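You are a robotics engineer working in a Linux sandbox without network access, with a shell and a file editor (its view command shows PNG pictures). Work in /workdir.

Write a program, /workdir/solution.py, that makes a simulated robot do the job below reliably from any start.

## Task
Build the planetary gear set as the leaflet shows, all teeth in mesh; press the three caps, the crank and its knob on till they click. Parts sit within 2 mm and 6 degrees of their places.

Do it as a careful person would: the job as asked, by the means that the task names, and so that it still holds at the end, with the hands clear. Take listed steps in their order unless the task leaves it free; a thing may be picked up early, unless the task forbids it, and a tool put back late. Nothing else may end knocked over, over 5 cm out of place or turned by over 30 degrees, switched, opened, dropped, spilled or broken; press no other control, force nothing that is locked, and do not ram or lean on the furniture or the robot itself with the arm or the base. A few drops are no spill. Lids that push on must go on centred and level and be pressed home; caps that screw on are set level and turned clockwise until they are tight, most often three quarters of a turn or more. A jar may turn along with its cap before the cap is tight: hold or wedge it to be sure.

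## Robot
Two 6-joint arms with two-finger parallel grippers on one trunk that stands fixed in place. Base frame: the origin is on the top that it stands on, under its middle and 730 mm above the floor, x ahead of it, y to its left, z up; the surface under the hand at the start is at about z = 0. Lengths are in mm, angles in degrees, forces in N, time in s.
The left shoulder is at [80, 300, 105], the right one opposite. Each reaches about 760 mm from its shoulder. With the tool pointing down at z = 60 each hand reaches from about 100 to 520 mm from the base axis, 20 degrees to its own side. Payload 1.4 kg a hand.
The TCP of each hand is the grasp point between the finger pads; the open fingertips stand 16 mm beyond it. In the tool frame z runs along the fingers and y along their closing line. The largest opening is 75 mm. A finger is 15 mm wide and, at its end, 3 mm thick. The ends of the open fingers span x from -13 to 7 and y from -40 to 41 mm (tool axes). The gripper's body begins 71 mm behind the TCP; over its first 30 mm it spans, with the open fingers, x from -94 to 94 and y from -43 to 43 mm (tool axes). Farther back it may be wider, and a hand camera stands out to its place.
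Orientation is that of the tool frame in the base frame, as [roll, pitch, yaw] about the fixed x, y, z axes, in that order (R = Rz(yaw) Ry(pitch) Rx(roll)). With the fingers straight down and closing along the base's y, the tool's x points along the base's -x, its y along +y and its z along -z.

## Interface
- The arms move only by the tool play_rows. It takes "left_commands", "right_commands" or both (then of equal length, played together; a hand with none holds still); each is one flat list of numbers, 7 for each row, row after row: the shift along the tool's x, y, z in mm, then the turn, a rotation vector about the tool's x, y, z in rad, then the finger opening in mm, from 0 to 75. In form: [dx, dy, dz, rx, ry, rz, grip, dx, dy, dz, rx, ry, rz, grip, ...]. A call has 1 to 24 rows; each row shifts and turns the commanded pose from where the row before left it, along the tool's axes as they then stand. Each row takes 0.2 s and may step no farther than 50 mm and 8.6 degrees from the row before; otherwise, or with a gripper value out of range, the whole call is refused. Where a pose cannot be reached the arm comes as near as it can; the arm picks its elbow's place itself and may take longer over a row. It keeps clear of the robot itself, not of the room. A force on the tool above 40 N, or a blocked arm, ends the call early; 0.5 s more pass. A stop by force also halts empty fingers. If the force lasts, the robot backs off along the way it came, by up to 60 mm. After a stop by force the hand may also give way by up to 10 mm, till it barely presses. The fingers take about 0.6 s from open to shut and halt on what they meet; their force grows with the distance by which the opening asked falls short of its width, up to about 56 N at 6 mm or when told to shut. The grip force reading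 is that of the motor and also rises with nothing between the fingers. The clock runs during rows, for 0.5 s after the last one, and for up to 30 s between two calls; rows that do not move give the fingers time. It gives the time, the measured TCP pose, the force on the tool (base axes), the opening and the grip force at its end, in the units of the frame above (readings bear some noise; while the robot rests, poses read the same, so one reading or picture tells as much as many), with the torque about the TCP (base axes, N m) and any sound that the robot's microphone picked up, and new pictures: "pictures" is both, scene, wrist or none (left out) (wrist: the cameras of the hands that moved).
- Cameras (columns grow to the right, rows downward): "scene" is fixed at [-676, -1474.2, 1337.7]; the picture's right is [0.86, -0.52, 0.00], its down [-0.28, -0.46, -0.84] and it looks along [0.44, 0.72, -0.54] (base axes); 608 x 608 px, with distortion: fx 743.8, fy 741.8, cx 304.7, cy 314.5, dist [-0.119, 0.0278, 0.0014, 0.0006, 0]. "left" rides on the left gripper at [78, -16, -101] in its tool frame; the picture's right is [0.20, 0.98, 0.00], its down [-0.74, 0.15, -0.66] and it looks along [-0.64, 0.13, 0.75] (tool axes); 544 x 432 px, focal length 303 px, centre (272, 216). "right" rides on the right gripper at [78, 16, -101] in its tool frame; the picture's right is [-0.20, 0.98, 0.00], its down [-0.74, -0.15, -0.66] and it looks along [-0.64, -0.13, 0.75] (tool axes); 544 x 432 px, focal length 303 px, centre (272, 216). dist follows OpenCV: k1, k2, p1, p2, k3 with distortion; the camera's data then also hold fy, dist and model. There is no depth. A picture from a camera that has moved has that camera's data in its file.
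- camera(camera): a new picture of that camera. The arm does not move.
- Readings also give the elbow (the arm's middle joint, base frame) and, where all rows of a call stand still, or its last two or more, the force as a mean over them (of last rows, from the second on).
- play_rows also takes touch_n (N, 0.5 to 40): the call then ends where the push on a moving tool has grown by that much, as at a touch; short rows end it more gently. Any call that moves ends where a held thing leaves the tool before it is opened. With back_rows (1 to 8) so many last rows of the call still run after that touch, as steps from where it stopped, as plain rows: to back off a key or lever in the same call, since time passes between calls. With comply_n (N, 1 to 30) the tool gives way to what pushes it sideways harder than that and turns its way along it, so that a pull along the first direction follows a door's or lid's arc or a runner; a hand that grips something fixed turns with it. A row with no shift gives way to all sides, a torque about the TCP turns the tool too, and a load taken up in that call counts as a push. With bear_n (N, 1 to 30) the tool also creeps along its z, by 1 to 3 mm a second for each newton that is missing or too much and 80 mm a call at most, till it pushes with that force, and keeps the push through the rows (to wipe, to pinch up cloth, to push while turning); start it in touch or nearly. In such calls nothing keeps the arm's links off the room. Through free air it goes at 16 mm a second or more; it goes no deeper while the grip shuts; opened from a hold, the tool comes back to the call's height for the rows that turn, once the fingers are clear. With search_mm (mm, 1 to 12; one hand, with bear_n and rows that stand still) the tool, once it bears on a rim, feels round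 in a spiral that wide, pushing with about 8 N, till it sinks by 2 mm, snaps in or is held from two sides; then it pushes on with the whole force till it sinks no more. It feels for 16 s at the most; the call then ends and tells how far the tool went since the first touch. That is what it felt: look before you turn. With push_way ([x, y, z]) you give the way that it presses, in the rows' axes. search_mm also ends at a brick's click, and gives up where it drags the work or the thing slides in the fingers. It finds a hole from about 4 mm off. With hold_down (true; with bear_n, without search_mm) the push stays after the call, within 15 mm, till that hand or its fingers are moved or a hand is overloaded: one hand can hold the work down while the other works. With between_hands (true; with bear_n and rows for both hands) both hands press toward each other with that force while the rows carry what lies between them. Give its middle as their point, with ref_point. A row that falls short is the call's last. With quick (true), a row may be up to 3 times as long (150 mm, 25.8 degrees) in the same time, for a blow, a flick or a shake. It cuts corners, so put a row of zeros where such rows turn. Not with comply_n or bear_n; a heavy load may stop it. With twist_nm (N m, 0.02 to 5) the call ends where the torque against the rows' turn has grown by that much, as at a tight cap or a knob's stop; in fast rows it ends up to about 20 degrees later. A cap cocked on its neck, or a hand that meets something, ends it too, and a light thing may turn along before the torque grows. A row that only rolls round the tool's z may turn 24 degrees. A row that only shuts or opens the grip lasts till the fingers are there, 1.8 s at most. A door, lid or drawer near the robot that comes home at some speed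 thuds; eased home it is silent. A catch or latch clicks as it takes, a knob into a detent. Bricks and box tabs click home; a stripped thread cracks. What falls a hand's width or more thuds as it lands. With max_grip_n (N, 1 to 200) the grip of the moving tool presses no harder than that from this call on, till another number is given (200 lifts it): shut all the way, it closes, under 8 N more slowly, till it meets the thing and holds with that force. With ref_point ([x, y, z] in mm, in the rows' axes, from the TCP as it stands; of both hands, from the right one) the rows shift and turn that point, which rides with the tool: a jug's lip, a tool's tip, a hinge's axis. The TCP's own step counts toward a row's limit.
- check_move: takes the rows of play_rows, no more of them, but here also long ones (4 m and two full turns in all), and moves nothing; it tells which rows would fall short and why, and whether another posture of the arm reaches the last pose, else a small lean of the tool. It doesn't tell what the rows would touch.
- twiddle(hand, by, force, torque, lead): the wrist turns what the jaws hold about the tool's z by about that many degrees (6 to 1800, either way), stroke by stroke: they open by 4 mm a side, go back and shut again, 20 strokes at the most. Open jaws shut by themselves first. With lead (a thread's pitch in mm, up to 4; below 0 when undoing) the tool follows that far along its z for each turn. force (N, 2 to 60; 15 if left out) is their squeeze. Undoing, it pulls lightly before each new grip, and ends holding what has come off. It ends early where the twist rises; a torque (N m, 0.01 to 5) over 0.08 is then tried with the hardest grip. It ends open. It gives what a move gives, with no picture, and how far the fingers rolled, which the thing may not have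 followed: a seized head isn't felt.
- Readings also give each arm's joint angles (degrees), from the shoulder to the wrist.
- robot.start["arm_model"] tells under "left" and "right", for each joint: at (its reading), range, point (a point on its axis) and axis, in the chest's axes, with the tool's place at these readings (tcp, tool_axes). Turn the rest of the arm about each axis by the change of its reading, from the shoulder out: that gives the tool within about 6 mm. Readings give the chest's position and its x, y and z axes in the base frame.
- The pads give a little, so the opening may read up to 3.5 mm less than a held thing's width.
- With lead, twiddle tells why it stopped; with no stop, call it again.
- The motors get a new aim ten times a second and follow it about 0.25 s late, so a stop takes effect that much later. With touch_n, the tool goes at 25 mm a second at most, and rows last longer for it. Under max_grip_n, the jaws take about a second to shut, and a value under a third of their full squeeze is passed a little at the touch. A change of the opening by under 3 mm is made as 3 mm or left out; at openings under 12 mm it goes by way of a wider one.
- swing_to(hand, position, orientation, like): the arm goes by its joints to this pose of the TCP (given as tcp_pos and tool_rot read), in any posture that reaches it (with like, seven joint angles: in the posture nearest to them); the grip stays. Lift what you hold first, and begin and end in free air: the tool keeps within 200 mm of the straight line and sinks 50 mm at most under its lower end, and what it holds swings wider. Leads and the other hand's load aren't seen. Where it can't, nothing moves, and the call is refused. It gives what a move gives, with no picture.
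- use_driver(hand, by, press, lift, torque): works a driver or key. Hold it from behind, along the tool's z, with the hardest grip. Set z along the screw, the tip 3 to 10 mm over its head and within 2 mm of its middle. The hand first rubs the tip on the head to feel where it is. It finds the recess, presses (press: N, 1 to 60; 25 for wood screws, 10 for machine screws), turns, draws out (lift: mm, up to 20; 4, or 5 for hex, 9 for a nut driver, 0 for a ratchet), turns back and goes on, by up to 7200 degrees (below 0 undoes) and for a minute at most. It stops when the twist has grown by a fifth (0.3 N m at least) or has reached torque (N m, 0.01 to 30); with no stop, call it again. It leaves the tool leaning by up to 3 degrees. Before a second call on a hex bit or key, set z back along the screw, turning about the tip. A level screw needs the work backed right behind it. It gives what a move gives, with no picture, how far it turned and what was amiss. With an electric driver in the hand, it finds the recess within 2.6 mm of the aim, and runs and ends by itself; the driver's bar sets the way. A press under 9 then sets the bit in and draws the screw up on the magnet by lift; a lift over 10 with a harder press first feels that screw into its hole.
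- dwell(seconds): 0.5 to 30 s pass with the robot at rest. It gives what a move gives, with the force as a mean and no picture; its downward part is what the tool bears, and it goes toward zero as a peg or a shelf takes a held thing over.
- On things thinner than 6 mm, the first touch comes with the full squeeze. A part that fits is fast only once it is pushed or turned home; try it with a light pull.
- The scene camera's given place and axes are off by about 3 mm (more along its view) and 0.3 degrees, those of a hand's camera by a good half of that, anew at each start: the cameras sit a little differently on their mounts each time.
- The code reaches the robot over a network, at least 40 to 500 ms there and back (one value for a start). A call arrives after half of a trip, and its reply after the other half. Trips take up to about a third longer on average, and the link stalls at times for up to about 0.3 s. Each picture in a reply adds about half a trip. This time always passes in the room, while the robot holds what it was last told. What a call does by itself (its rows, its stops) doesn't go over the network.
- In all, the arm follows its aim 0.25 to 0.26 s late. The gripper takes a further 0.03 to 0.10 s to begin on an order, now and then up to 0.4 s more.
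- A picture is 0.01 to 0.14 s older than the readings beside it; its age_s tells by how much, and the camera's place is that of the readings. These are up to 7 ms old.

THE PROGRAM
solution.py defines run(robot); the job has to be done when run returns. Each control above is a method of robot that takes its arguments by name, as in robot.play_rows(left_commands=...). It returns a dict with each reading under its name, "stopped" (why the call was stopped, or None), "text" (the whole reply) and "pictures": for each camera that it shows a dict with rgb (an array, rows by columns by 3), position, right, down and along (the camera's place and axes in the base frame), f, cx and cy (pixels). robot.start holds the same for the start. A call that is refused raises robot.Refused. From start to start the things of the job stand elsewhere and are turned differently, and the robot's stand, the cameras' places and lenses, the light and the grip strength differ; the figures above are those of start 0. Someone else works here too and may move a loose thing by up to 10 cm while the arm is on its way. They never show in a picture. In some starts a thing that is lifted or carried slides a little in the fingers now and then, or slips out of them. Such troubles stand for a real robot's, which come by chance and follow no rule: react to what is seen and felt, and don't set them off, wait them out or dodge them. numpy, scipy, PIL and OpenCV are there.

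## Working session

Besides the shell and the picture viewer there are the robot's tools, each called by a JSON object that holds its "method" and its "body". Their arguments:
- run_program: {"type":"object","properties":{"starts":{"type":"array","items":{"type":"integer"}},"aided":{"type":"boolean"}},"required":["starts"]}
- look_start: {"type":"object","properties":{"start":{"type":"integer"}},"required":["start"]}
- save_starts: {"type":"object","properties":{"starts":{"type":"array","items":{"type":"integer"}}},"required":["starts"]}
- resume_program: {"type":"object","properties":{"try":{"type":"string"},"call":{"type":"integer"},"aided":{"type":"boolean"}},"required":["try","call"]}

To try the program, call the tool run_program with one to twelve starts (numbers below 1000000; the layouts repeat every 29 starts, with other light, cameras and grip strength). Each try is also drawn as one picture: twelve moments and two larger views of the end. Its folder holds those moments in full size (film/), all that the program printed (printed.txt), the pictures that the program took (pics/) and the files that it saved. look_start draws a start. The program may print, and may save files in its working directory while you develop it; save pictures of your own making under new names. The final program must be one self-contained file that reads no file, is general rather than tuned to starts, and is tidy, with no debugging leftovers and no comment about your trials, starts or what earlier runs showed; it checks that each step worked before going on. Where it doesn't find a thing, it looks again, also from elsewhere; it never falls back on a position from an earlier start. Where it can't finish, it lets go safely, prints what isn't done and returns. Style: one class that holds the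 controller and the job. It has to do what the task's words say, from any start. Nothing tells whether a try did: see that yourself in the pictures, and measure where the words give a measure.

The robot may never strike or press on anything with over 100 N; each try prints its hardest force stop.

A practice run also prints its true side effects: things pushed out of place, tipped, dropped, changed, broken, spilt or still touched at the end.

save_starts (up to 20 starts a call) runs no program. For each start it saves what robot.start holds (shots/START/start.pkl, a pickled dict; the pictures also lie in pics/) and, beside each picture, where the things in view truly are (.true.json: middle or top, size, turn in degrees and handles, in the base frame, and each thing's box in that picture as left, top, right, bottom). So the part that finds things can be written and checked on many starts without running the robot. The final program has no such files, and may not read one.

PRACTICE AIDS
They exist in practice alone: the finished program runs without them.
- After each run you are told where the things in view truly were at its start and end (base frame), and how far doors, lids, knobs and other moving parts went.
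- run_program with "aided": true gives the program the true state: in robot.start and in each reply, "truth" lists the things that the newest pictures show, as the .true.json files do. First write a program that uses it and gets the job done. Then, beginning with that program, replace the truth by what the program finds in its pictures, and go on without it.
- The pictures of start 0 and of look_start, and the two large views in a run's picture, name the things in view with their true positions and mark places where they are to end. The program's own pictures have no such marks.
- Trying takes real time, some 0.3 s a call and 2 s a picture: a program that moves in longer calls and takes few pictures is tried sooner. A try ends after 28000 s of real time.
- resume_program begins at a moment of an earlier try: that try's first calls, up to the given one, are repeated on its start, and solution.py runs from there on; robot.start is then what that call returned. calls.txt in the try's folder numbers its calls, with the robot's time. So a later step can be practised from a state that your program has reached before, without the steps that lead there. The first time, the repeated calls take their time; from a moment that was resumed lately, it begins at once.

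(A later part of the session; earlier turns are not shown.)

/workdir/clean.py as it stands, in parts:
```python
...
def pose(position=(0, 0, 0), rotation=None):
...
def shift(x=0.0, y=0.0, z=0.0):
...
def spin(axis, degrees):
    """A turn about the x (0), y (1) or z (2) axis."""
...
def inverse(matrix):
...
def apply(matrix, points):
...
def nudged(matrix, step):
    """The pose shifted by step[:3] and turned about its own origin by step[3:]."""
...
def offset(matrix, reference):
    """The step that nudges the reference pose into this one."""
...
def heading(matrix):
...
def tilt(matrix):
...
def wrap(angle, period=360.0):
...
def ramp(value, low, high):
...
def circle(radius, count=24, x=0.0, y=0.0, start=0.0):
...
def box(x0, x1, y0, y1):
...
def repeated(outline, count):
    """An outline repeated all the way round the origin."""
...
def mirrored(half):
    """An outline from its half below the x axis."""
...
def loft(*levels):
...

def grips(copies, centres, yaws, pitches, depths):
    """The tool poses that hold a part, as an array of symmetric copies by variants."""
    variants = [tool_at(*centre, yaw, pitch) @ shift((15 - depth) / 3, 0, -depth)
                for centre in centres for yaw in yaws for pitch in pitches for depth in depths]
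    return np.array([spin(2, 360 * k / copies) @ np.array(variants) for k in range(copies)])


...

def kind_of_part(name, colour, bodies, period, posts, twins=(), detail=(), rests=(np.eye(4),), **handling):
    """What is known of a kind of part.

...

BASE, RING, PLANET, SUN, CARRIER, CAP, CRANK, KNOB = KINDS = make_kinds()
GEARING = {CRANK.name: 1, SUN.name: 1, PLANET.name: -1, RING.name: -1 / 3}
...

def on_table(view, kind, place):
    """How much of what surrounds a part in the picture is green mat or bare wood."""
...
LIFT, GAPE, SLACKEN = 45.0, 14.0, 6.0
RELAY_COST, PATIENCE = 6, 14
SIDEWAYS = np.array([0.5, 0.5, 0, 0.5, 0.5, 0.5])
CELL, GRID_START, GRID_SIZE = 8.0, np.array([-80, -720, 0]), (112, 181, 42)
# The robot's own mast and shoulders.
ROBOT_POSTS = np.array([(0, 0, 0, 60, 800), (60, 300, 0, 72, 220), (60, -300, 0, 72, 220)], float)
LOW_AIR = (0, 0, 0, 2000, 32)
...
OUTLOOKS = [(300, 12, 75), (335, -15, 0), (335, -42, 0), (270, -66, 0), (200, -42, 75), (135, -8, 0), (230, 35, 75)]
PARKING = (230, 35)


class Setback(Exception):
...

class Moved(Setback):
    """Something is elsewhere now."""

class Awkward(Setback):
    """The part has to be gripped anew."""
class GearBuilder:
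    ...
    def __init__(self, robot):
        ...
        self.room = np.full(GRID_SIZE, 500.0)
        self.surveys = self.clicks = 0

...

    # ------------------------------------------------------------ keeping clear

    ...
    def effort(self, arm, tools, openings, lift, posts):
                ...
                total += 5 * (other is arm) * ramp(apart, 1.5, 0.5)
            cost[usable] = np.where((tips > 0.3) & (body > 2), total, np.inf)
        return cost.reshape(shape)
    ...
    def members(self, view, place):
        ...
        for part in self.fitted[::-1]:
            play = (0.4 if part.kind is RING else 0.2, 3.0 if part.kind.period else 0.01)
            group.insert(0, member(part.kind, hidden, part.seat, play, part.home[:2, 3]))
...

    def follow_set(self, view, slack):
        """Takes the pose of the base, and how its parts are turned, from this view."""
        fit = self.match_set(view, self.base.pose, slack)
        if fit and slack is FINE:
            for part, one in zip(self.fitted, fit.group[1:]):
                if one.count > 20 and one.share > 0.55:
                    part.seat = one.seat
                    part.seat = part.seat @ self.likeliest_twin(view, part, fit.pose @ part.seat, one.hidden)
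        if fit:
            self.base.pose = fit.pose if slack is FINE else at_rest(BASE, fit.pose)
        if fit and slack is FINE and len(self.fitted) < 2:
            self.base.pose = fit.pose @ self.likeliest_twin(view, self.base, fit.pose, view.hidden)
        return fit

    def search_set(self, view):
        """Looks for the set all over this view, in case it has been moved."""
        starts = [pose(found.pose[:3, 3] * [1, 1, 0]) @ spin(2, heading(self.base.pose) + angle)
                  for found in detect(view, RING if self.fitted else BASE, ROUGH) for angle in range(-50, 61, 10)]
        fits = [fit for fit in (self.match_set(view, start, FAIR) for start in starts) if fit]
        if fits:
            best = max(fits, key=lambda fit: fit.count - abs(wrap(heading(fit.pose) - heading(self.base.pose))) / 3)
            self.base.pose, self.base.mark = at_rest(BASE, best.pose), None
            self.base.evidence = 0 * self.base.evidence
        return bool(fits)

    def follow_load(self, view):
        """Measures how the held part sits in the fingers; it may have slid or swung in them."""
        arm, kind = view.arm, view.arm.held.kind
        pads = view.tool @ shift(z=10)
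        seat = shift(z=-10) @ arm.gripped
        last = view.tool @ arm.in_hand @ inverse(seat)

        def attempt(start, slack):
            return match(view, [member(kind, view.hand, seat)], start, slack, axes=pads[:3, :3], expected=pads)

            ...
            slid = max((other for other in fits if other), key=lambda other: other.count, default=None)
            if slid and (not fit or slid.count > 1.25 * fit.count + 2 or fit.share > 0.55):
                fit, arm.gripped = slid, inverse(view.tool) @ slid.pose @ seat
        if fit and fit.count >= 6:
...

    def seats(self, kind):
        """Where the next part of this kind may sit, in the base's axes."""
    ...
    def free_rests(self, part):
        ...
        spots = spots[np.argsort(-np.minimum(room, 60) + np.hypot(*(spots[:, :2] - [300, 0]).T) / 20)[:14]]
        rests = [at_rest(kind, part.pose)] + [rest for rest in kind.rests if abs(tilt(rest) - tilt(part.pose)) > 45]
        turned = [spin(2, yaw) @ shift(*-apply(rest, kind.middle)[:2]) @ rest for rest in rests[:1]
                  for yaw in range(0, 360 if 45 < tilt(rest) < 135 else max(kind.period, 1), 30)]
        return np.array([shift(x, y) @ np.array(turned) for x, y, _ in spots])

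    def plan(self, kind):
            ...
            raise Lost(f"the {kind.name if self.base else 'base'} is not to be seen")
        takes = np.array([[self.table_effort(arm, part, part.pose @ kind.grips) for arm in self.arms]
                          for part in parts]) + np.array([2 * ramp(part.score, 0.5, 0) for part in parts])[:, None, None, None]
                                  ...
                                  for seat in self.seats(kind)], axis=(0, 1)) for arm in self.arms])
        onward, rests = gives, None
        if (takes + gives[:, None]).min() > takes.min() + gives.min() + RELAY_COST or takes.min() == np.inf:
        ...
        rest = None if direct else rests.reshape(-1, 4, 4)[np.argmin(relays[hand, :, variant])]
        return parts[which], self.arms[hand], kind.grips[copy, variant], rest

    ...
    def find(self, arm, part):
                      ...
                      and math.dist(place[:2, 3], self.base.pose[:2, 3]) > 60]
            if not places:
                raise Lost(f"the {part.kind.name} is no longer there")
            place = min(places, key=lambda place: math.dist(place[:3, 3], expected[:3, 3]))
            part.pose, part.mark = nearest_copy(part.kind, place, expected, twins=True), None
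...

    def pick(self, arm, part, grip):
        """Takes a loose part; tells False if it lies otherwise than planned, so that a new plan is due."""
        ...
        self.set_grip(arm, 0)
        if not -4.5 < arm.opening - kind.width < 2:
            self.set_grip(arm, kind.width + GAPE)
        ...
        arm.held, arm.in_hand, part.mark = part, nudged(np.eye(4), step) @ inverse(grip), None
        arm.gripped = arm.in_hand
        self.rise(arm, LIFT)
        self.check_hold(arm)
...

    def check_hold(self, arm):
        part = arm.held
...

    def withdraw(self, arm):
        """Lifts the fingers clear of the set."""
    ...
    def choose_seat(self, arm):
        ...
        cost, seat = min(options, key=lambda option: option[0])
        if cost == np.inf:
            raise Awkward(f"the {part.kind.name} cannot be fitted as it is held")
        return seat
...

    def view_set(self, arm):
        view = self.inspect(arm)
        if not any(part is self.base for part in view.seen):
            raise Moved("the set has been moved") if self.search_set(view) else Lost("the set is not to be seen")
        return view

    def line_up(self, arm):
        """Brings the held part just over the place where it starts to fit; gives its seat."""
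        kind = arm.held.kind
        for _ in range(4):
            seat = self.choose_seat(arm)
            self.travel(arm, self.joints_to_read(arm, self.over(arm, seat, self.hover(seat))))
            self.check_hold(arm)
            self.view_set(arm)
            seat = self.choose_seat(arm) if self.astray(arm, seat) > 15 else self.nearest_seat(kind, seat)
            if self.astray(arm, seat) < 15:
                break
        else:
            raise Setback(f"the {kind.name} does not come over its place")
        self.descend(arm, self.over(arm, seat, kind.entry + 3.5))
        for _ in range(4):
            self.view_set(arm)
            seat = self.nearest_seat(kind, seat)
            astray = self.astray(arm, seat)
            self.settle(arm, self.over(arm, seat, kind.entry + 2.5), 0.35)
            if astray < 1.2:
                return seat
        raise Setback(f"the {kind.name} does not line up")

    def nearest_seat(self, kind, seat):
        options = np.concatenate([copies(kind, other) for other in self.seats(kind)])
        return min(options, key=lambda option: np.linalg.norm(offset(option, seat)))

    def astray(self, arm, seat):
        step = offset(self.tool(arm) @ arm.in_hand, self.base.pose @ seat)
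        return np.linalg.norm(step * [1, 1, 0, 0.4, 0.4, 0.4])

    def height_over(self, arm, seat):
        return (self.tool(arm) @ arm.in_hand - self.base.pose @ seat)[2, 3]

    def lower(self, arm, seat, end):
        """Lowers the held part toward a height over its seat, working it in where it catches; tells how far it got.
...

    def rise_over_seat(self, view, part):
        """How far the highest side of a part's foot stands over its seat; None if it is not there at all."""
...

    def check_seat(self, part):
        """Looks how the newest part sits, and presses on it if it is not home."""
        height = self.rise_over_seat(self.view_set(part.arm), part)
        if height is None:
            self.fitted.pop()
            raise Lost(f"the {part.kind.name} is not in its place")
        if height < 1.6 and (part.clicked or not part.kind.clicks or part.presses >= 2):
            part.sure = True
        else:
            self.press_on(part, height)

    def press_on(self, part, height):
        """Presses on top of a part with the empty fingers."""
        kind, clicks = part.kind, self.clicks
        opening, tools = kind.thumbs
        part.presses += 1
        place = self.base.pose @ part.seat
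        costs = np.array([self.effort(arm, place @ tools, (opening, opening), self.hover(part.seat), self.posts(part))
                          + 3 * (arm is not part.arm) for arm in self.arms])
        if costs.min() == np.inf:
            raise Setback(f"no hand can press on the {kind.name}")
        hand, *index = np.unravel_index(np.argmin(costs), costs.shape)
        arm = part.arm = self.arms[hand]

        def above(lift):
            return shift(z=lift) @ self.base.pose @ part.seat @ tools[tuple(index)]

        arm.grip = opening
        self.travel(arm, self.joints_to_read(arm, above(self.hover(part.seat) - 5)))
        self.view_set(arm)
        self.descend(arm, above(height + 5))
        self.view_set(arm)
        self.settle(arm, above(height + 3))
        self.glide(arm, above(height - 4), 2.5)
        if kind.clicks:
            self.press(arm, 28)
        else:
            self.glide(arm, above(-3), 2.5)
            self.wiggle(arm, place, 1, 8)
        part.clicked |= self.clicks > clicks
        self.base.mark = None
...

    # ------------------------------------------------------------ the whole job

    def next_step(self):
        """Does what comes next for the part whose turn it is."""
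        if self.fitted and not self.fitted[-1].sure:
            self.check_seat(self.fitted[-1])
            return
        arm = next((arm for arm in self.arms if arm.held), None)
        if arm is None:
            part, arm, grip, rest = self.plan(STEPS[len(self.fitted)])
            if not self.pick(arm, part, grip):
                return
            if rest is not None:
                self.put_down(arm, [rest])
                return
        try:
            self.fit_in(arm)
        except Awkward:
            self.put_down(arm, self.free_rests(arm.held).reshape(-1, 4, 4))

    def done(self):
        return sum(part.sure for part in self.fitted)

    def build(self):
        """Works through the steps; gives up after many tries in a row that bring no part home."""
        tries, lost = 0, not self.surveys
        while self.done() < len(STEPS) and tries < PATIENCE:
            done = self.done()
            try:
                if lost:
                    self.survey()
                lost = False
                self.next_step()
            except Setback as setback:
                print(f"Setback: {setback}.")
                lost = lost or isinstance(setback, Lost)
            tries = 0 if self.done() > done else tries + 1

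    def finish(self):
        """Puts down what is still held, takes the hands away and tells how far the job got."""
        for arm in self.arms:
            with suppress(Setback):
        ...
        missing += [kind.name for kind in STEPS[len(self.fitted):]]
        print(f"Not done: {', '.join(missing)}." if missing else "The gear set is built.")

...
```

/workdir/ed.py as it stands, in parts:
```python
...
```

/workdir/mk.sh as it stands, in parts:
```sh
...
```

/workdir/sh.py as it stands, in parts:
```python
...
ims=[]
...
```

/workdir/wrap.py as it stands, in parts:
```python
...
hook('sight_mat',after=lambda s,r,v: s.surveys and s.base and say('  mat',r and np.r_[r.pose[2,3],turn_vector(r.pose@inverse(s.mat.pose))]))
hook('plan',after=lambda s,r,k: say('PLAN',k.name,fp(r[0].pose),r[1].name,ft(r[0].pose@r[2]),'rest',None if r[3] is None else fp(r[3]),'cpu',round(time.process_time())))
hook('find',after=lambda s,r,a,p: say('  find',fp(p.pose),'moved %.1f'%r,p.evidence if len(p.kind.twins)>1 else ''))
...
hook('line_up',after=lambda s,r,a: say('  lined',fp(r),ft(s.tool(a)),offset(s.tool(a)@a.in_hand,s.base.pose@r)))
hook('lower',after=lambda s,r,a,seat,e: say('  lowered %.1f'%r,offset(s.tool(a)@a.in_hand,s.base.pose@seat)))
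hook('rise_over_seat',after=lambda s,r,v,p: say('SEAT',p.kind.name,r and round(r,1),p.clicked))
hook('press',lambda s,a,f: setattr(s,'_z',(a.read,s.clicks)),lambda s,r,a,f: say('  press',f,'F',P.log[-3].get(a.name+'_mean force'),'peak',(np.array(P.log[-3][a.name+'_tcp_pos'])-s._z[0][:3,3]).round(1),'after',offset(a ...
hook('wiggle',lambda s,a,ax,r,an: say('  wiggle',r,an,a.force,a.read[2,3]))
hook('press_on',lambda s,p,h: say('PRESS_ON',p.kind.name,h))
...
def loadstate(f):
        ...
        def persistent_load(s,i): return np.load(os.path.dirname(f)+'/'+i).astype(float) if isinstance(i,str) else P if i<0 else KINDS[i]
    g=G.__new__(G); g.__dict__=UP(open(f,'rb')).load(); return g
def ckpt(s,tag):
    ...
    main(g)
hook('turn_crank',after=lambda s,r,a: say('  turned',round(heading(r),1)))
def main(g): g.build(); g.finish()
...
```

```bash
cd /workdir && python sh.py 4 60 23.15 972 1003 1065 1133 1198 1211 1226 888; python tr.py 23.15 1133 1133 23.15 1123 1134 23.15 1198 1203
```

```text
== 23.15
1133 1 cmd [ 0.3 -0.1  5.2] tip [0.0 0.0 0.0] rot [0.0 0.0 0.0] F [2.7, 0.9, 0.5]
== 23.15
1123 1 cmd [0.7 0.0 0.3] tip [0.0 0.0 0.0] rot [0.0 0.0 0.0] F [-0.1, -0.2, -0.4]
1124 3 cmd [-0.0  0.2 -7.4] tip [ 0.8  0.4 -3.9] rot [-0.1 -0.3  0.0] F [-1.2, 0.1, 1.4]
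1125 2 cmd [-0.4 -0.1 -3.9] tip [-0.3 -0.2 -4.8] rot [-0.4 -0.2 -0.0] F [-2.0, -0.9, 2.4]
1126 18 cmd [ 0.0 -0.1  0.0] tip [ 0.3 -0.2 -4.5] rot [-1.7  0.1 -0.2] F [3.9, 1.7, 1.3]
1127 1 cmd [ 0.0  0.1 -0.7] tip [ 0.4  0.3 -4.8] rot [-1.1 -0.4 -0.0] F [2.1, 1.0, 0.6]
1128 18 cmd [ 0.0 -0.2  0.0] tip [ 0.8 -0.4 -4.6] rot [-0.8 -0.5 -0.1] F [1.1, 0.3, 1.5]
1129 1 cmd [-0.2  0.2 -0.1] tip [ 0.5 -0.6 -4.9] rot [-0.9 -0.1 -0.1] F [0.2, 0.0, 1.0]
1130 18 cmd [ 0.0 -0.4  0.0] tip [ 0.4  0.1 -4.7] rot [-0.7 -0.2 -0.1] F [1.0, 1.1, 0.7]
1131 1 cmd [ 0.1 -0.1  0.0] tip [ 0.3  0.2 -4.9] rot [-0.7 -0.1 -0.2] F [1.6, 0.3, 1.3]
1132 1 cmd [ 0.1 -0.1 -0.2] tip [ 0.3  0.0 -4.9] rot [-0.7 -0.1 -0.2] F [0.8, 0.7, 1.1]
1133 1 cmd [ 0.3 -0.1  5.2] tip [ 0.8  0.9 -3.7] rot [-0.9 -0.3 -0.1] F [2.7, 0.9, 0.5]
1134 3 cmd [ 0.3  0.5 20.0] tip [-0.0  1.4 10.6] rot [-0.8  0.1 -0.2] F [3.1, 1.3, -0.4]
== 23.15
1198 1 cmd [ 0.1 -0.1 -1.0] tip [0.0 0.0 0.0] rot [0.0 0.0 0.0] F [1.0, -0.3, 0.3]
1199 3 cmd [ 0.3 -0.4 -5.4] tip [ 0.8  0.1 -4.2] rot [ 0.1 -0.5 -0.1] F [1.3, 1.4, -0.1]
1200 2 cmd [-0.2 -0.2 -4.2] tip [-0.9 -0.6 -8.3] rot [ 0.2 -0.3 -0.2] F [-4.1, -0.8, 0.2]
1201 1 cmd [ 0.7  0.2 -1.7] tip [ -0.3   0.1 -11.4] rot [ 0.2  0.1 -0.1] F [-0.8, -0.6, -0.7]
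1202 1 cmd [-0.7  0.1  1.1] tip [ -0.5   0.1 -11.1] rot [ 0.2  0.1 -0.1] F [0.1, -0.3, -0.7]
1203 11 cmd [-23.6  16.9 -98.5] tip [ -4.5   2.8 -21.5] rot [ 2.1  0.4 -0.5] F [-0.2, 0.1, 19.1]
```

View /workdir/v/a.png

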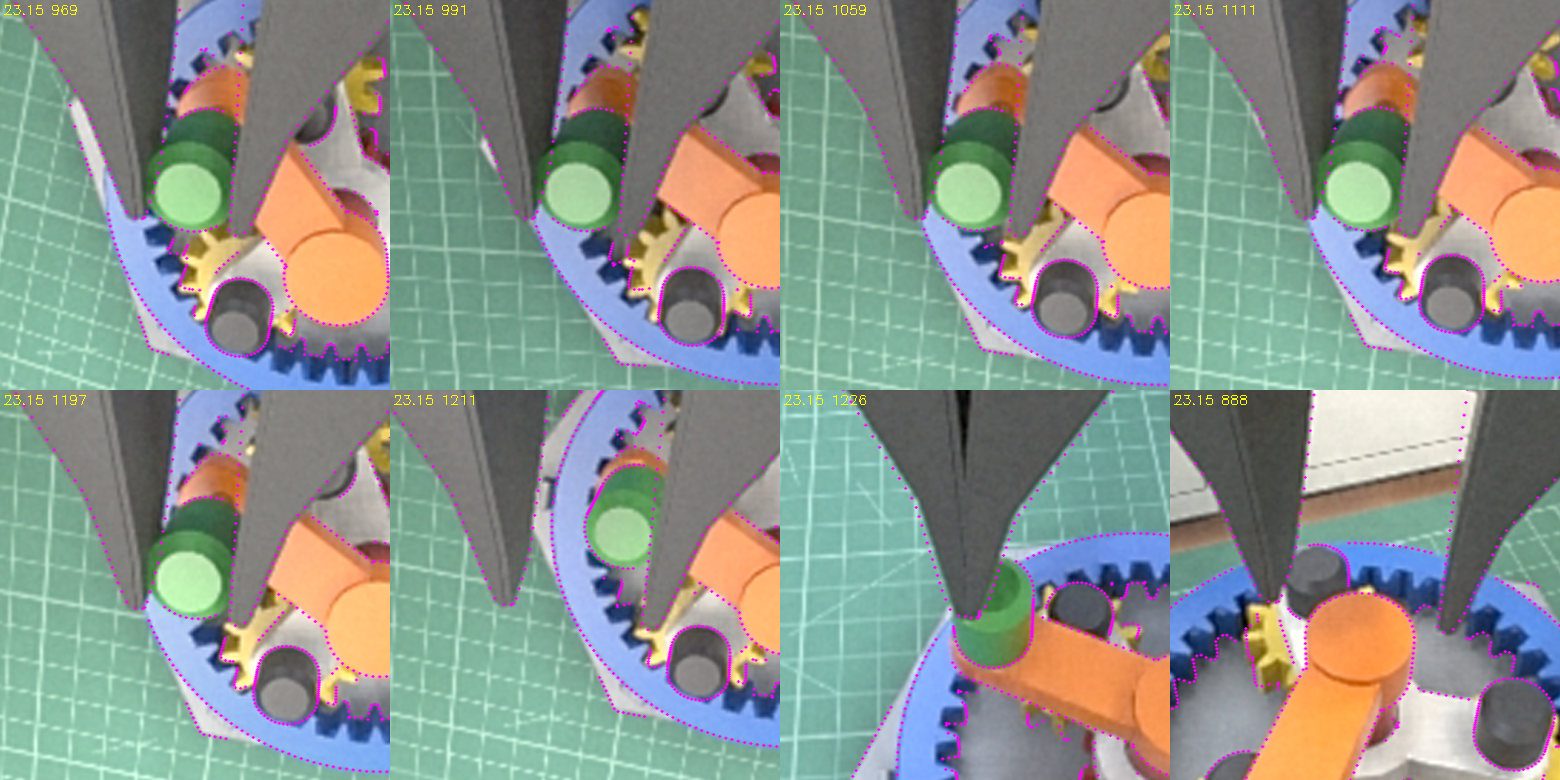

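```bash
cd /workdir && cp -r src src_023 && cat > p1.py <<'E'
exec(open('ed.py').read())
# ---- parts
between(B,'def kind_of_part','BASE, RING, PLANET','''def kind_of_part(name, colour, bodies, period, posts, twins=(), detail=(), rests=(np.eye(4),), holds=(), **handling):
    """What is known of a kind of part.

    period is the turn after which its outline repeats (0: round). twins are poses that have the same
    outline and differ only in the detail. rests are the ways it can lie on the table. holds are pairs
    of a width and the grips that take it; only the first kind will do for fitting the part. Of the
    handling, entry and release are the heights over its seat at which it starts to fit and at which it
    is let go; a part that clicks is pressed home.
    """
    shape = solid(*bodies, spacing=1.5 if period else 0.8)
    middle = (shape.points.min(axis=0) + shape.points.max(axis=0)) / 2 * ([0, 0, 1] if period < 360 else 1)
    if holds:
        handling.update(width=holds[0][0], grips=np.concatenate([tools for _, tools in holds], axis=1),
                        widths=np.concatenate([np.full(tools.shape[1], width) for width, tools in holds]))
    return Record(name=name, colour=colour, shape=shape, middle=middle, period=period, posts=np.array(posts, float),
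                  twins=[np.eye(4), *twins], detail=solid(*detail, spacing=0.7) if detail else None, rests=rests,
                  **handling)


def make_kinds():
    leans = range(-30, 51, 5)
    teeth = toothed([(12.5, -2.15), (15, -1.7), (17, -0.75)], 12)
    pins = [lathe((3.5, PLATE), (3.5, 33.5), (2.1, 36), x=x, y=y) for x, y in PINS]
    lugs = [loft(*[(box(inner, 61, -4, 4) @ spin(2, angle)[:2, :2].T, z) for inner, z in ((56.6, PLATE), (58.6, 13))])
            for angle in range(0, 360, 60)]
    key = loft((square(4), 33.5), (square(4), 39), (square(2.8), 41))
    spoke = mirrored([(11.3, -8), (33, -8), (36.5, -6.3), (38, -2.8)])
    spider = repeated(np.vstack([spoke, circle(13.9, 24)[3:6]]), 3)
    bores = [lathe((8.1, 0), (8.1, 7.6))] + [lathe((3.8, 0), (3.8, 7.6), x=x, y=y) for x, y in PINS]
    lever = mirrored([(0, -7), (42, -7), (45, -5.6), (46.2, -2.8)])
    return (
        kind_of_part("base", "grey", [prism(circle(70, 6), PLATE), *pins, *lugs], 60,
                     discs([(0, 0)], 68, PLATE) + discs(PINS, 3.5, 36) + discs([(0, 0)], 3.5, 28)
                     + discs(circle(58.8, 6), 4.5, 13), twins=[spin(2, 60)], detail=pins),
        kind_of_part("ring gear", "blue",
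                     [[prism(circle(56, 72), GEAR_HEIGHT), toothed([(47.6, -2.1), (43.4, -0.95)], 36)]], 10,
                     [(0, 0, 49.7, 6.3, GEAR_HEIGHT)],
                     holds=[(12.8, spin(2, 5) @ grips(36, [(49.6, 0, 7)], (90, -90), leans, 11))],
                     entry=5, release=0.3, clicks=False, thumbs=thumbs(0, (51.5, 0, GEAR_HEIGHT))),
        kind_of_part("planet gear", "yellow",
                     [[teeth, lathe((3.75, 0), (3.75, GEAR_HEIGHT))],
                      [lathe((7, 10), (7, 12)), lathe((3.75, 10), (3.75, 12))]], 30,
                     discs([(0, 0)], 17, GEAR_HEIGHT) + discs([(0, 0)], 7, 12),
                     holds=[(33.2, grips(12, [(0, 0, 7.5)], (15,), leans, 12))],
                     entry=28, release=7.5, clicks=False, thumbs=thumbs(17, (0, 0, GEAR_HEIGHT))),
        kind_of_part("sun gear", "red", [teeth, lathe((7.3, 10), (7.3, 32.8), (6.6, 33.5)), key], 30,
                     discs([(0, 0)], 17, GEAR_HEIGHT) + discs([(0, 0)], 7.3, 33.5) + discs([(0, 0)], 5.6, 41),
                     twins=[spin(2, 30), spin(2, 60)], detail=[key],
                     holds=[(14.6, grips(12, [(0, 0, 25)], (0, 15), leans, 7))],
                     entry=20, release=0.5, clicks=False, thumbs=thumbs(0, (0, 0, 41))),
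        kind_of_part("planet carrier", "white", [[prism(spider, 7.6), *bores]], 120,
                     discs([(0, 0)], 13.9, 7.6) + discs(np.vstack([PINS, PINS * 0.65]), 8, 7.6),
                     holds=[(16, grips(3, [(24, 0, 5.2), (29, 0, 5.2)], (0, 180), leans, 12))],
                     entry=21, release=0.5, clicks=False, thumbs=thumbs(20, (0, 0, 7.6))),
        kind_of_part("pin cap", "black", [lathe((6.5, 0), (7, 0.5), (7, 10.2), (5.3, 11.9))], 0,
                     discs([(0, 0)], 7, 12), holds=[(14, grips(24, [(0, 0, 7.5)], (0,), leans, 10.5))],
                     entry=6.3, release=0, clicks=True, thumbs=thumbs(0, (0, 0, 11.9))),
        kind_of_part("crank", "orange",
                     [lathe((10, 0), (10, 10.8), (9.4, 11.4)), prism(lever, 9),
                      lathe((2.9, 9), (2.9, 16.3), (1.9, 18), x=CRANK_REACH)], 360,
                     discs([(0, 0)], 10, 11.4) + discs([(x, 0) for x in (12, 21, 30, 39)], 7, 9)
                     + discs([(CRANK_REACH, 0)], 3, 18),
                     holds=[(20, grips(1, [(0, 0, 7)], (-10, 0, 10, 170, 180, 190), leans, 11)),
                            (5.8, grips(1, [(CRANK_REACH, 0, 15)], range(0, 360, 30), range(-20, 31, 10), 12))],
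                     entry=7, release=0, clicks=True, thumbs=thumbs(0, (0, 0, 11.4))),
        kind_of_part("crank knob", "green", [lathe((6.1, 0), (7.5, 1.4), (7.5, 18.6), (6.1, 20))], 0,
                     discs([(0, 0)], 7.5, 20), twins=[shift(z=20) @ spin(1, 180)], rests=(lying(7.5, 20), np.eye(4)),
                     holds=[(15, grips(24, [(0, 0, 14)], (0,), range(-145, 146, 5), 11))],
                     entry=9, release=0, clicks=True, thumbs=thumbs(0, (0, 0, 20))))


''')
sub(B,'def grips(copies, centres, yaws, pitches, depths):','def grips(copies, centres, yaws, pitches, depth):')
sub(B,' for pitch in pitches for depth in depths]',' for pitch in pitches]')
# ---- job
sub(E,'''# The robot's own mast and shoulders.
ROBOT_POSTS = np.array([(0, 0, 0, 60, 800), (60, 300, 0, 72, 220), (60, -300, 0, 72, 220)], float)''',
'''# The robot's own mast, shoulders and foot plates.
ROBOT_POSTS = np.array(discs([(0, 0)], 60, 800) + discs([(60, 300), (60, -300)], 66, 220)
                       + discs([(60, y) for y in (-370, -230, 230, 370)], 45, 20), float)''')
sub(E,'PARKING = (230, 35)','''PARKING = (230, 35)
# Where a part that misses its pin is set down next: along the line of sight, and across it.
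PECKS = np.array([(0, 0), (1.3, 0), (-1.3, 0), (0, 1.2), (0, -1.2), (2.6, 0), (-2.6, 0)])''')
sub(E,'''            cost[usable] = np.where((tips > 0.3) & (body > 2), total, np.inf)''','''            cost[usable] = np.where((tips > 0.3) & (body > 2) & (room > -22), total, np.inf)''')
sub(E,'''    # ------------------------------------------------------------ keeping clear''','''    def oversee(self, arms):
        """Takes the handiest of these arms to where its camera has the whole set in view; tells which."""
        tools = np.array([tool_at(*self.base.pose[:2, 3], 100, yaw, pitch) @ shift(-15)
                          for yaw in range(0, 360, 15) for pitch in (-10, 0, 10, 20, 30)])
        costs = np.array([self.effort(arm, tools, (0, 75), 0, self.posts(arm.held)) + 3 * arm.parked for arm in arms])
        if costs.min() == np.inf:
            raise Lost("no hand can look at the set")
        hand, index = np.unravel_index(np.argmin(costs), costs.shape)
        arm = arms[hand]
        arm.grip = arm.grip if arm.held else 75.0
        self.travel(arm, self.joints_to_read(arm, tools[index]))
        return arm

    # ------------------------------------------------------------ keeping clear''')
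# ---- seeing
between(F,'    def follow_set','    def search_set','''    def follow_set(self, view, slack):
        """Takes the pose of the base, and how its parts are turned, from this view."""
        if slack is FAIR and self.on_base(CRANK):
            self.follow_crank(view)
        fit = self.match_set(view, self.base.pose, slack)
        if not fit:
            return None
        for part, one in zip(self.fitted, fit.group[1:]):
            if part.kind is KNOB:
                part.seat = part.home = self.seats(KNOB)[0]
            elif one.count > 20 and one.share > 0.55 and (slack is FINE or part.kind is CRANK):
                part.seat = one.seat @ self.likeliest_twin(view, part, fit.pose @ one.seat, one.hidden)
        self.base.pose = fit.pose if slack is FINE else at_rest(BASE, fit.pose)
        if slack is FINE and len(self.fitted) < 2:
            self.base.pose = fit.pose @ self.likeliest_twin(view, self.base, fit.pose, view.hidden)
        return fit

    def follow_crank(self, view):
        """Notices if the crank has swung far round."""
        place, angles = self.base.pose @ self.on_base(CRANK)[0], wrap(np.arange(0, 360, 4))
        colour = likeness(view, CRANK.colour) * (view.hidden < 0.5)
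        amounts = [np.sum(colour * cover(view, CRANK.shape, place @ spin(2, angle))) for angle in angles]
        best = int(np.argmax(amounts))
        if amounts[best] > 1.2 * amounts[0] and filled(view, CRANK, place @ spin(2, angles[best])) > 0.6:
            self.turn_train(angles[best])

    def turn_train(self, angle):
        """Notes that the crank has turned by this angle, and the gears with it."""
        for part in self.fitted:
            part.seat = part.seat @ spin(2, angle * GEARING.get(part.kind.name, 0))
            if part.kind is KNOB:
                part.seat = part.home = self.seats(KNOB)[0]

''')
sub(F,'''play = (0.4 if part.kind is RING else 0.2, 3.0 if part.kind.period else 0.01)''','''play = (0.8 if part.kind is KNOB else 0.4 if part.kind is RING else 0.2, 3.0 if part.kind.period else 0.01)''')
sub(F,'''            if slid and (not fit or slid.count > 1.25 * fit.count + 2 or fit.share > 0.55):
                fit, arm.gripped''','''            better = slid and (not fit or slid.count > 1.25 * fit.count + 2 or fit.share > 0.55)
            if better and spills(view, kind, slid.pose @ seat, pads @ seat) > 0.04:
                fit, arm.gripped''')
sub(C,'def on_table','''def spills(view, kind, place, former):
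    """How much of a held part at this pose shows its colour where it was not in its former pose."""
    inside = (cover(view, kind.shape, place) > 0) & (view.hand < 0.5)
    beyond = inside & (grown(cover(view, kind.shape, former), 3) < 0.5)
    return np.sum(likeness(view, kind.colour)[beyond] > 0.4) / max(200, inside.sum())


def on_table''')
# ---- doing
between(G,'    def seats','    def top','''    def on_base(self, kind):
        return [part.seat for part in self.fitted if part.kind is kind]

    def seats(self, kind):
        """Where the next part of this kind may sit, in the base's axes.

        The crank goes on so that it stands over a cap, which backs it while the knob is pressed on.
        """
        pins = [pin for pin in PINS if all(math.dist(pin, seat[:2, 3]) > 10 for seat in self.on_base(kind))]
        if kind is PLANET:
            return [shift(*pin, PLATE) @ spin(2, 15 + 3 * wrap(heading(self.on_base(RING)[0]), 10)) for pin in pins]
        if kind is SUN:
            phases = [np.exp(12j * math.radians(15 - heading(seat))) for seat in self.on_base(PLANET)]
            return [shift(z=PLATE) @ spin(2, np.angle(sum(phases), deg=True) / 12)]
        if kind is CAP:
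            return [shift(*pin, 29.7) for pin in pins]
        if kind is CRANK:
            ways = heading(self.on_base(SUN)[0]) + np.arange(0, 360, 90)
            return [shift(z=42) @ spin(2, min(ways, key=lambda way: abs(wrap(way, 120))))]
        if kind is KNOB:
            return [self.on_base(CRANK)[0] @ shift(CRANK_REACH, 0, 9)]
        return [shift(z=PLATE if kind is RING else 20.5)]

''')
between(G,'        rests = [at_rest(kind, part.pose)] +','        return np.array([shift(x, y)','''        rest = kind.rests[0] if tilt(part.pose) > 135 else at_rest(kind, part.pose)
        turned = [spin(2, yaw) @ shift(*-apply(rest, kind.middle)[:2]) @ rest
                  for yaw in range(0, 360 if tilt(rest) > 45 else max(kind.period, 1), 30)]
''')
between(G,'        takes = np.array(','        onward, rests = gives','''        takes = np.array([[self.table_effort(arm, part, part.pose @ kind.grips) + 3 * ramp(part.score, 1.2, 0.3)
                           for arm in self.arms] for part in parts])
        gives = np.array([np.min([self.seat_effort(arm, parts[0], seat, self.base.pose @ seat @ kind.grips)
                                  for seat in self.seats(kind)], axis=(0, 1)) for arm in self.arms])
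        gives[:, kind.widths != kind.width] = np.inf
''')
sub(G,'return parts[which], self.arms[hand], kind.grips[copy, variant], rest','return parts[which], self.arms[hand], kind.grips[copy, variant], kind.widths[variant], rest')
sub(G,'''            if not places:
                raise Lost''','''            if not places:
                self.drop_record(part)
                raise Lost''')
sub(G,'def pick(self, arm, part, grip):','def pick(self, arm, part, grip, width):')
sub(G,'if not -4.5 < arm.opening - kind.width < 2:','if not -4.5 < arm.opening - width < 2:')
sub(G,'        arm.gripped = arm.in_hand\n','        arm.gripped, arm.width = arm.in_hand, width\n')
between(G,'    def check_hold','    def withdraw','''    def drop_record(self, part):
        self.loose = [other for other in self.loose if other is not part]

    def check_hold(self, arm):
        part = arm.held
        if arm.opening < arm.width - 4.6:
            arm.held = None
            self.drop_record(part)
            raise Lost(f"the {part.kind.name} slipped out of the fingers")

    def let_go(self, arm):
        part, arm.held = arm.held, None
        part.pose = self.tool(arm) @ arm.in_hand
        self.set_grip(arm, part.kind.width + SLACKEN)

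''')
sub(G,'''        if cost == np.inf:
            raise Awkward''','''        if cost == np.inf or arm.width != part.kind.width:
            raise Awkward''')
between(G,'    def view_set','    def nearest_seat','''    def view_set(self, arm):
        """A view of the set from where the hand is; if it doesn't show there, looks for it from above."""
        view = self.inspect(arm)
        if any(part is self.base for part in view.seen):
            return view
        if not self.search_set(view):
            blind = (arm, self.tool(arm))
            view = self.inspect(self.oversee([arm]))
            if any(part is self.base for part in view.seen):
                self.shunned.append(blind)
                raise Setback("the set was out of view")
            if not self.search_set(view):
                raise Lost("the set is not to be seen")
        raise Setback("the set has been moved")

    def line_up(self, arm):
        """Brings the held part just over the place where it starts to fit; gives its seat."""
        kind = arm.held.kind
        for _ in range(4):
            seat = self.choose_seat(arm)
            self.travel(arm, self.joints_to_read(arm, self.over(arm, seat, self.hover(seat))))
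            self.check_hold(arm)
            self.view_set(arm)
            seat = self.choose_seat(arm) if self.astray(arm, seat) > 15 else self.nearest_seat(kind, seat)
            if self.astray(arm, seat) < 15:
                break
        else:
            raise Setback(f"the {kind.name} does not come over its place")
        self.descend(arm, self.over(arm, seat, kind.entry + 3.5))
        for tolerance in (1.2, 1.6, 2.5, 4):
            self.view_set(arm)
            seat = self.nearest_seat(kind, seat)
            astray = self.astray(arm, seat)
            self.settle(arm, self.over(arm, seat, kind.entry + 2.5), 0.35)
            if astray < tolerance:
                self.check_hold(arm)
                return seat
        raise Setback(f"the {kind.name} does not line up")

''')
between(G,'    def lower','    def rise_over_seat','''    def sink(self, arm, seat):
        """Lowers the held part toward its seat till it is down or stops; tells how high it still is.

        The aim runs 6 mm ahead of the soft arm at most, which pushes with some 4 N.
        """
        end, height = arm.held.kind.release, np.inf
        while end + 1 < self.height_over(arm, seat) < height - 1.2:
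            height = self.height_over(arm, seat)
            self.glide(arm, self.over(arm, seat, max(end - 2, height - 6)), 2.5, SIDEWAYS)
        return self.height_over(arm, seat)

    def lower(self, arm, seat):
        """Works the held part onto its seat; tells if it went on.

        Where it lands beside its pin, it is lifted and set down a little aside; where teeth meet, it is turned.
        """
        kind, twists = arm.held.kind, 0
        sight = spin(2, heading(inverse(self.base.pose) @ self.tool(arm)))[:2, :2]
        for count, aside in enumerate(PECKS @ sight.T):
            spot = shift(*aside) @ seat
            if count:
                self.glide(arm, self.over(arm, spot, kind.entry + 2.5), 2.5)
                self.settle(arm, self.over(arm, spot, kind.entry + 2.5))
            height = self.sink(arm, spot)
            for angle in () if kind.clicks else (4, 8, 12, 15)[twists:]:
                if kind.release + 1.5 < height < kind.entry - 3 or kind is RING and height > 1.8 and not count:
                    self.wiggle(arm, self.base.pose @ spot @ shift(z=height), angle / 3 if kind is RING else angle)
                    height = self.sink(arm, spot)
            if height < kind.entry - 2.5:
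                break
        self.play(arm, [nudged(arm.read, offset(arm.aim, arm.read) / 4)])
        return height < (4.2 if kind.clicks else min(kind.release + 3, kind.entry - 2.5))

    def wiggle(self, arm, axis, angle):
        """Turns the tool to and fro about a part's axis, and stirs it a little."""
        centre = pose((arm.read @ inverse(self.tool(arm)) @ axis)[:3, 3])
        self.play(arm, [centre @ shift(*circle(1.5 * math.sin(math.pi * k / 18) ** 0.5, 1, start=40 * k)[0])
                        @ spin(2, angle * math.sin(math.pi * k / 9)) @ inverse(centre) @ arm.aim
                        for k in range(1, 18)] + [arm.aim])

    def fit_in(self, arm):
        """Puts the held part on its seat, presses it home if it clicks, and lets go."""
        part, kind = arm.held, arm.held.kind
        seat, clicks = self.line_up(arm), self.clicks
        self.base.mark = None
        if not self.lower(arm, seat):
            self.rise(arm, self.hover(seat) - self.height_over(arm, seat))
            raise Setback(f"the {kind.name} did not go on")
        for force in (20, 28):
            if kind.clicks and self.clicks == clicks:
                self.press(arm, force)
        self.let_go(arm)
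        self.drop_record(part)
        part.seat = part.home = seat
        part.clicked, part.sure, part.presses = self.clicks > clicks, False, 0
        self.fitted.append(part)
        self.withdraw(arm)

    # ------------------------------------------------------------ checking and mending

    def watch_set(self):
        """A close view of the set from above, by the hand that is there or can get there."""
        for arm in self.arms:
            tool = self.tool(arm)
            if math.dist(tool[:2, 3], self.base.pose[:2, 3]) < 75 and tool[2, 2] < -0.75:
                return self.view_set(arm)
        return self.view_set(self.oversee(self.arms))

''')
sub(G,'(4, 8, 12, 15)[twists:]','(4, 8, 12, 15)'); sub(G,'kind, twists = arm.held.kind, 0','kind = arm.held.kind')
between(G,'    def check_seat','    # ------------------------------------------------------------ the whole job','''    def check_seat(self, part):
        """Looks how the newest part sits, and presses on it if it is not home."""
        kind, view = part.kind, self.watch_set()
        height = self.rise_over_seat(view, part)
        if height is None:
            view = self.view_set(self.oversee(self.arms))
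            height = self.rise_over_seat(view, part)
        if height is None and filled(view, kind, self.base.pose @ part.seat) < (0.15 if part.clicked else 0.4):
            self.fitted.pop()
            raise Lost(f"the {kind.name} is not in its place")
        height = np.clip(0 if height is None else height, 0, kind.entry + 3)
        if part.clicked or height < 1.6 and (not kind.clicks or part.presses >= 3):
            part.sure = True
        else:
            self.press_on(part, height)

    def reach_for(self, part, opening, tools, height, angle=0.0):
        """Brings a hand to a height over the easiest of these poses on a fitted part; gives the arm and that pose.

        The pose must still be within reach when the part has gone round the set's axis by the angle.
        """
        posts, lift = self.posts(part), self.hover(part.seat) - 5
        costs = np.array([sum(self.effort(arm, self.base.pose @ spin(2, way) @ part.seat @ tools, (opening, opening),
                                          lift, posts) for way in (0, angle)) + 6 * arm.parked for arm in self.arms])
        if costs.min() == np.inf:
            raise Setback(f"no hand can get at the {part.kind.name}")
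        hand, *index = np.unravel_index(np.argmin(costs), costs.shape)
        arm, tool = self.arms[hand], tools[tuple(index)]
        arm.grip = opening
        self.travel(arm, self.joints_to_read(arm, self.on_part(part, tool, lift)))
        self.view_set(arm)
        self.descend(arm, self.on_part(part, tool, height + 2))
        self.view_set(arm)
        self.settle(arm, self.on_part(part, tool, height))
        self.base.mark = None
        return arm, tool

    def on_part(self, part, tool, lift=0.0):
        return shift(z=lift) @ self.base.pose @ part.seat @ tool

    def press_on(self, part, height):
        """Presses on top of a part with the empty fingers."""
        part.presses += 1
        arm, tool = self.reach_for(part, *part.kind.thumbs, height + 3)
        clicks = self.clicks
        self.glide(arm, self.on_part(part, tool, height - 4), 2.5)
        if part.kind.clicks:
            self.press(arm, 28 if part.presses == 1 else 35)
        else:
            self.glide(arm, self.on_part(part, tool, -3), 2.5)
            self.wiggle(arm, self.base.pose @ part.seat, 8)
        part.clicked |= self.clicks > clicks
        self.withdraw(arm)

    def crank_error(self):
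        """The turn that takes the crank to where the leaflet has it: a quarter turn before a pin."""
        return -wrap(heading(self.on_base(CRANK)[0]) + 90, 120)

    def turn_crank(self):
        """Turns the crank by its knob to where the leaflet has it; that also proves the mesh."""
        knob = self.fitted[-1]
        arm, _ = self.reach_for(knob, KNOB.width + 10, grips(24, [(0, 0, 14)], (0,), range(-20, 41, 10), 11), 0,
                                self.crank_error())
        self.set_grip(arm, 0)
        try:
            for _ in range(3):
                angle, start = self.crank_error(), inverse(self.base.pose) @ self.tool(arm)
                if abs(angle) < 1.5:
                    break
                for share in np.linspace(0, 1, math.ceil(abs(angle) / 10) + 1)[1:]:
                    self.glide(arm, self.base.pose @ spin(2, share * angle) @ start, 2, SIDEWAYS)
                self.turn_train(wrap(heading(inverse(self.base.pose) @ self.tool(arm) @ inverse(start))))
                self.inspect(arm)
        finally:
            self.set_grip(arm, KNOB.width + 10)
            self.withdraw(arm)

''')
between(G,'    def next_step','    def finish','''    def next_step(self):
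        """Does what comes next for the part whose turn it is."""
        if self.fitted and not self.fitted[-1].sure:
            self.check_seat(self.fitted[-1])
        elif len(self.fitted) == len(STEPS):
            self.watch_set()
            self.trued = abs(self.crank_error()) < 3
            if not self.trued:
                self.turn_crank()
        elif not any(arm.held for arm in self.arms):
            part, arm, grip, width, rest = self.plan(STEPS[len(self.fitted)])
            if self.pick(arm, part, grip, width) and rest is not None:
                self.put_down(arm, [rest])
        else:
            arm = next(arm for arm in self.arms if arm.held)
            try:
                self.fit_in(arm)
            except Awkward:
                self.put_down(arm, self.free_rests(arm.held).reshape(-1, 4, 4))

    def done(self):
        return sum(part.sure for part in self.fitted)

    def build(self):
        """Works through the steps; gives up after many tries in a row that bring no part home."""
        tries, lost = 0, not self.surveys
        while not self.trued and tries < PATIENCE:
            done = self.done()
            try:
                if lost:
                    self.survey()
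                lost = False
                self.next_step()
            except Setback as setback:
                print(f"Setback: {setback}.")
                lost = lost or isinstance(setback, Lost)
            tries = 0 if self.done() > done else tries + 1

''')
sub(G,'''        print(f"Not done''','''        missing += [] if missing or self.trued else ["turning the crank to its place"]
        print(f"Not done''')
sub(E,'self.surveys = self.clicks = 0','self.surveys, self.clicks, self.trued = 0, 0, False')
sub(E,'RELAY_COST, PATIENCE = 6, 14','RELAY_COST, PATIENCE = 6, 18')
between(E,'class Moved','class Awkward','')
sub('wrap.py',"'rest',None if r[3] is None else fp(r[3])","'PIN'*int(r[3]!=k.width),'rest',None if r[4] is None else fp(r[4])")
sub('wrap.py',"hook('lower',after=lambda s,r,a,seat,e: say('  lowered %.1f'%r,","hook('sink',after=lambda s,r,a,seat: say('  lowered %.1f'%r,")
sub('wrap.py',"hook('wiggle',lambda s,a,ax,r,an: say('  wiggle',r,an,a.force,a.read[2,3]))","hook('wiggle',lambda s,a,ax,an: say('  wiggle',an))\nhook('oversee',after=lambda s,r,a: say('OVERSEE',r.name,ft(s.tool(r))))\nhook('turn_train',after=lambda s,r,a: say('  train %.1f -> error %.1f'%(a,s.crank_error())))")
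sub('wrap.py',"hook('turn_crank',after=lambda s,r,a: say('  turned',round(heading(r),1)))","hook('turn_crank',lambda s: say('TURN %.1f'%s.crank_error()),lambda s,r: say('  turned %.1f'%s.crank_error()))")
sub('wrap.py',"g.__dict__=UP(open(f,'rb')).load(); return g","g.trued=False; g.__dict__.update(UP(open(f,'rb')).load()); return g")
E
python p1.py && sh mk.sh && cat k3.py | head -40; ls runs/010_start29 runs/017_start5 runs/021_start5 | head -30; cat pic.py
```

```text
import dbg,sys
from dbg import *
def crops(run,state,ns,kind,place,size=150):
    r=rundir(run); ims=[]
    for n in ns:
        dbg.P=Proxy(Replay(r,n-1)); dbg.OUT=open('/dev/null','w'); g=loadstate(f'{r}/state{state}.pkl')
        g2,arm2=at(run,n); dbg.OUT=open('/dev/null','w')
        for a,b in zip(g2.arms,g.arms): a.errors,a.stand,a.mount=b.errors,b.stand,b.mount
        v=g2.look(arm2)
        if shows(v,kind,place)<0.3: continue
        fit=match(v,[member(kind,v.hidden)],place,ROUGH,(10,6,4,2.5,2,2))
        det=[d for d in detect(v,kind,ROUGH) if math.dist(d.pose[:2,3],place[:2,3])<30]
        print(n,arm2.name,'dist %.0f'%math.dist(v.pose[:3,3],place[:3,3]),fit and '%.2f/%d ov %.2f'%(fit.share,fit.count,overlap(v,kind,fit.pose,v.hidden)),[('%.2f tab %.2f'%(d.score,on_table(v,kind,d.pose))) for d in det])
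        c=project(v,apply(place,kind.middle)); h=22 if kind.period==0 else 45; bx=np.r_[c-h,c+h]
        ims.append(overlay(v,[(kind.shape,place,v.hand)],size,bx,text=str(n))); ims.append(overlay(gray(v,likeness(v,kind.colour),bx),[(kind.shape,place,v.hand)],size,bx))
    return ims
if __name__=='__main__':
    L=looks('23.8')
    ims=crops('23.8',28,[n for n in L if n<=28],CAP,shift(478,-59))
    ims+=crops('23.8',390,[n for n in L if 360<n<=390],CAP,shift(478,-59))
    ims+=crops('23.8',594,[n for n in L if 564<n<=594],CAP,shift(478,-59))
    sheet(ims,10)
runs/010_start29:
calls.txt
film
film.png
log.pkl
pics
printed.txt
solution.py

runs/017_start5:
calls.txt
dev.txt
film
film.png
log.pkl
look1.pkl
look102.pkl
look104.pkl
look107.pkl
look11.pkl
look122.pkl
look125.pkl
look128.pkl
look13.pkl
look133.pkl
look144.pkl
look147.pkl
look15.pkl
look154.pkl
look163.pkl
"pic.py run cols scale call[:x0,y0,x1,y1]..."
import sys,glob,os,cv2,numpy as np
def pics(run):
    calls=[int(l.split()[0]) for l in open(run+'/calls.txt') if 'camera' in l]
    files=sorted((f for f in glob.glob(run+'/pics/*.png') if not os.path.basename(f).startswith('000')),key=lambda f:int(os.path.basename(f).split('_')[0]))
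    return dict(zip(calls,files))
def rundir(s): return s if '/' in s else glob.glob('/workdir/runs/%03d_start%s'%(int(s.split('.')[0]),s.split('.')[1]))[0]
if __name__=='__main__':
    cols,sc=int(sys.argv[1]),float(sys.argv[2]); ims=[]
    for a in sys.argv[3:]:
        if '.' in a: P=pics(rundir(a)); continue
        n,*c=a.split(':'); n=max(k for k in P if k<=int(n)); im=cv2.imread(P[n])
        x0,y0,x1,y1=map(int,c[0].split(',')) if c and c[0] else (172,70,372,270) if c else (0,0,544,340)
        im=im[y0:y1,x0:x1][::-1,::-1]; im=(255*(im/255.)**.8).astype('u1')
        im=cv2.resize(im,None,fx=sc,fy=sc,interpolation=cv2.INTER_CUBIC if sc>=1 else cv2.INTER_AREA); cv2.putText(im,str(n),(3,14),0,0.5,(255,0,255),1); ims.append(im)
    H=max(i.shape[0] for i in ims);W=max(i.shape[1] for i in ims)
    ims=[np.pad(i,((0,H-i.shape[0]),(0,W-i.shape[1]),(0,0))) for i in ims]
    while len(ims)%cols: ims.append(ims[0]*0)
    cv2.imwrite('/workdir/v/a.png',np.vstack([np.hstack(ims[i:i+cols]) for i in range(0,len(ims),cols)]))
```

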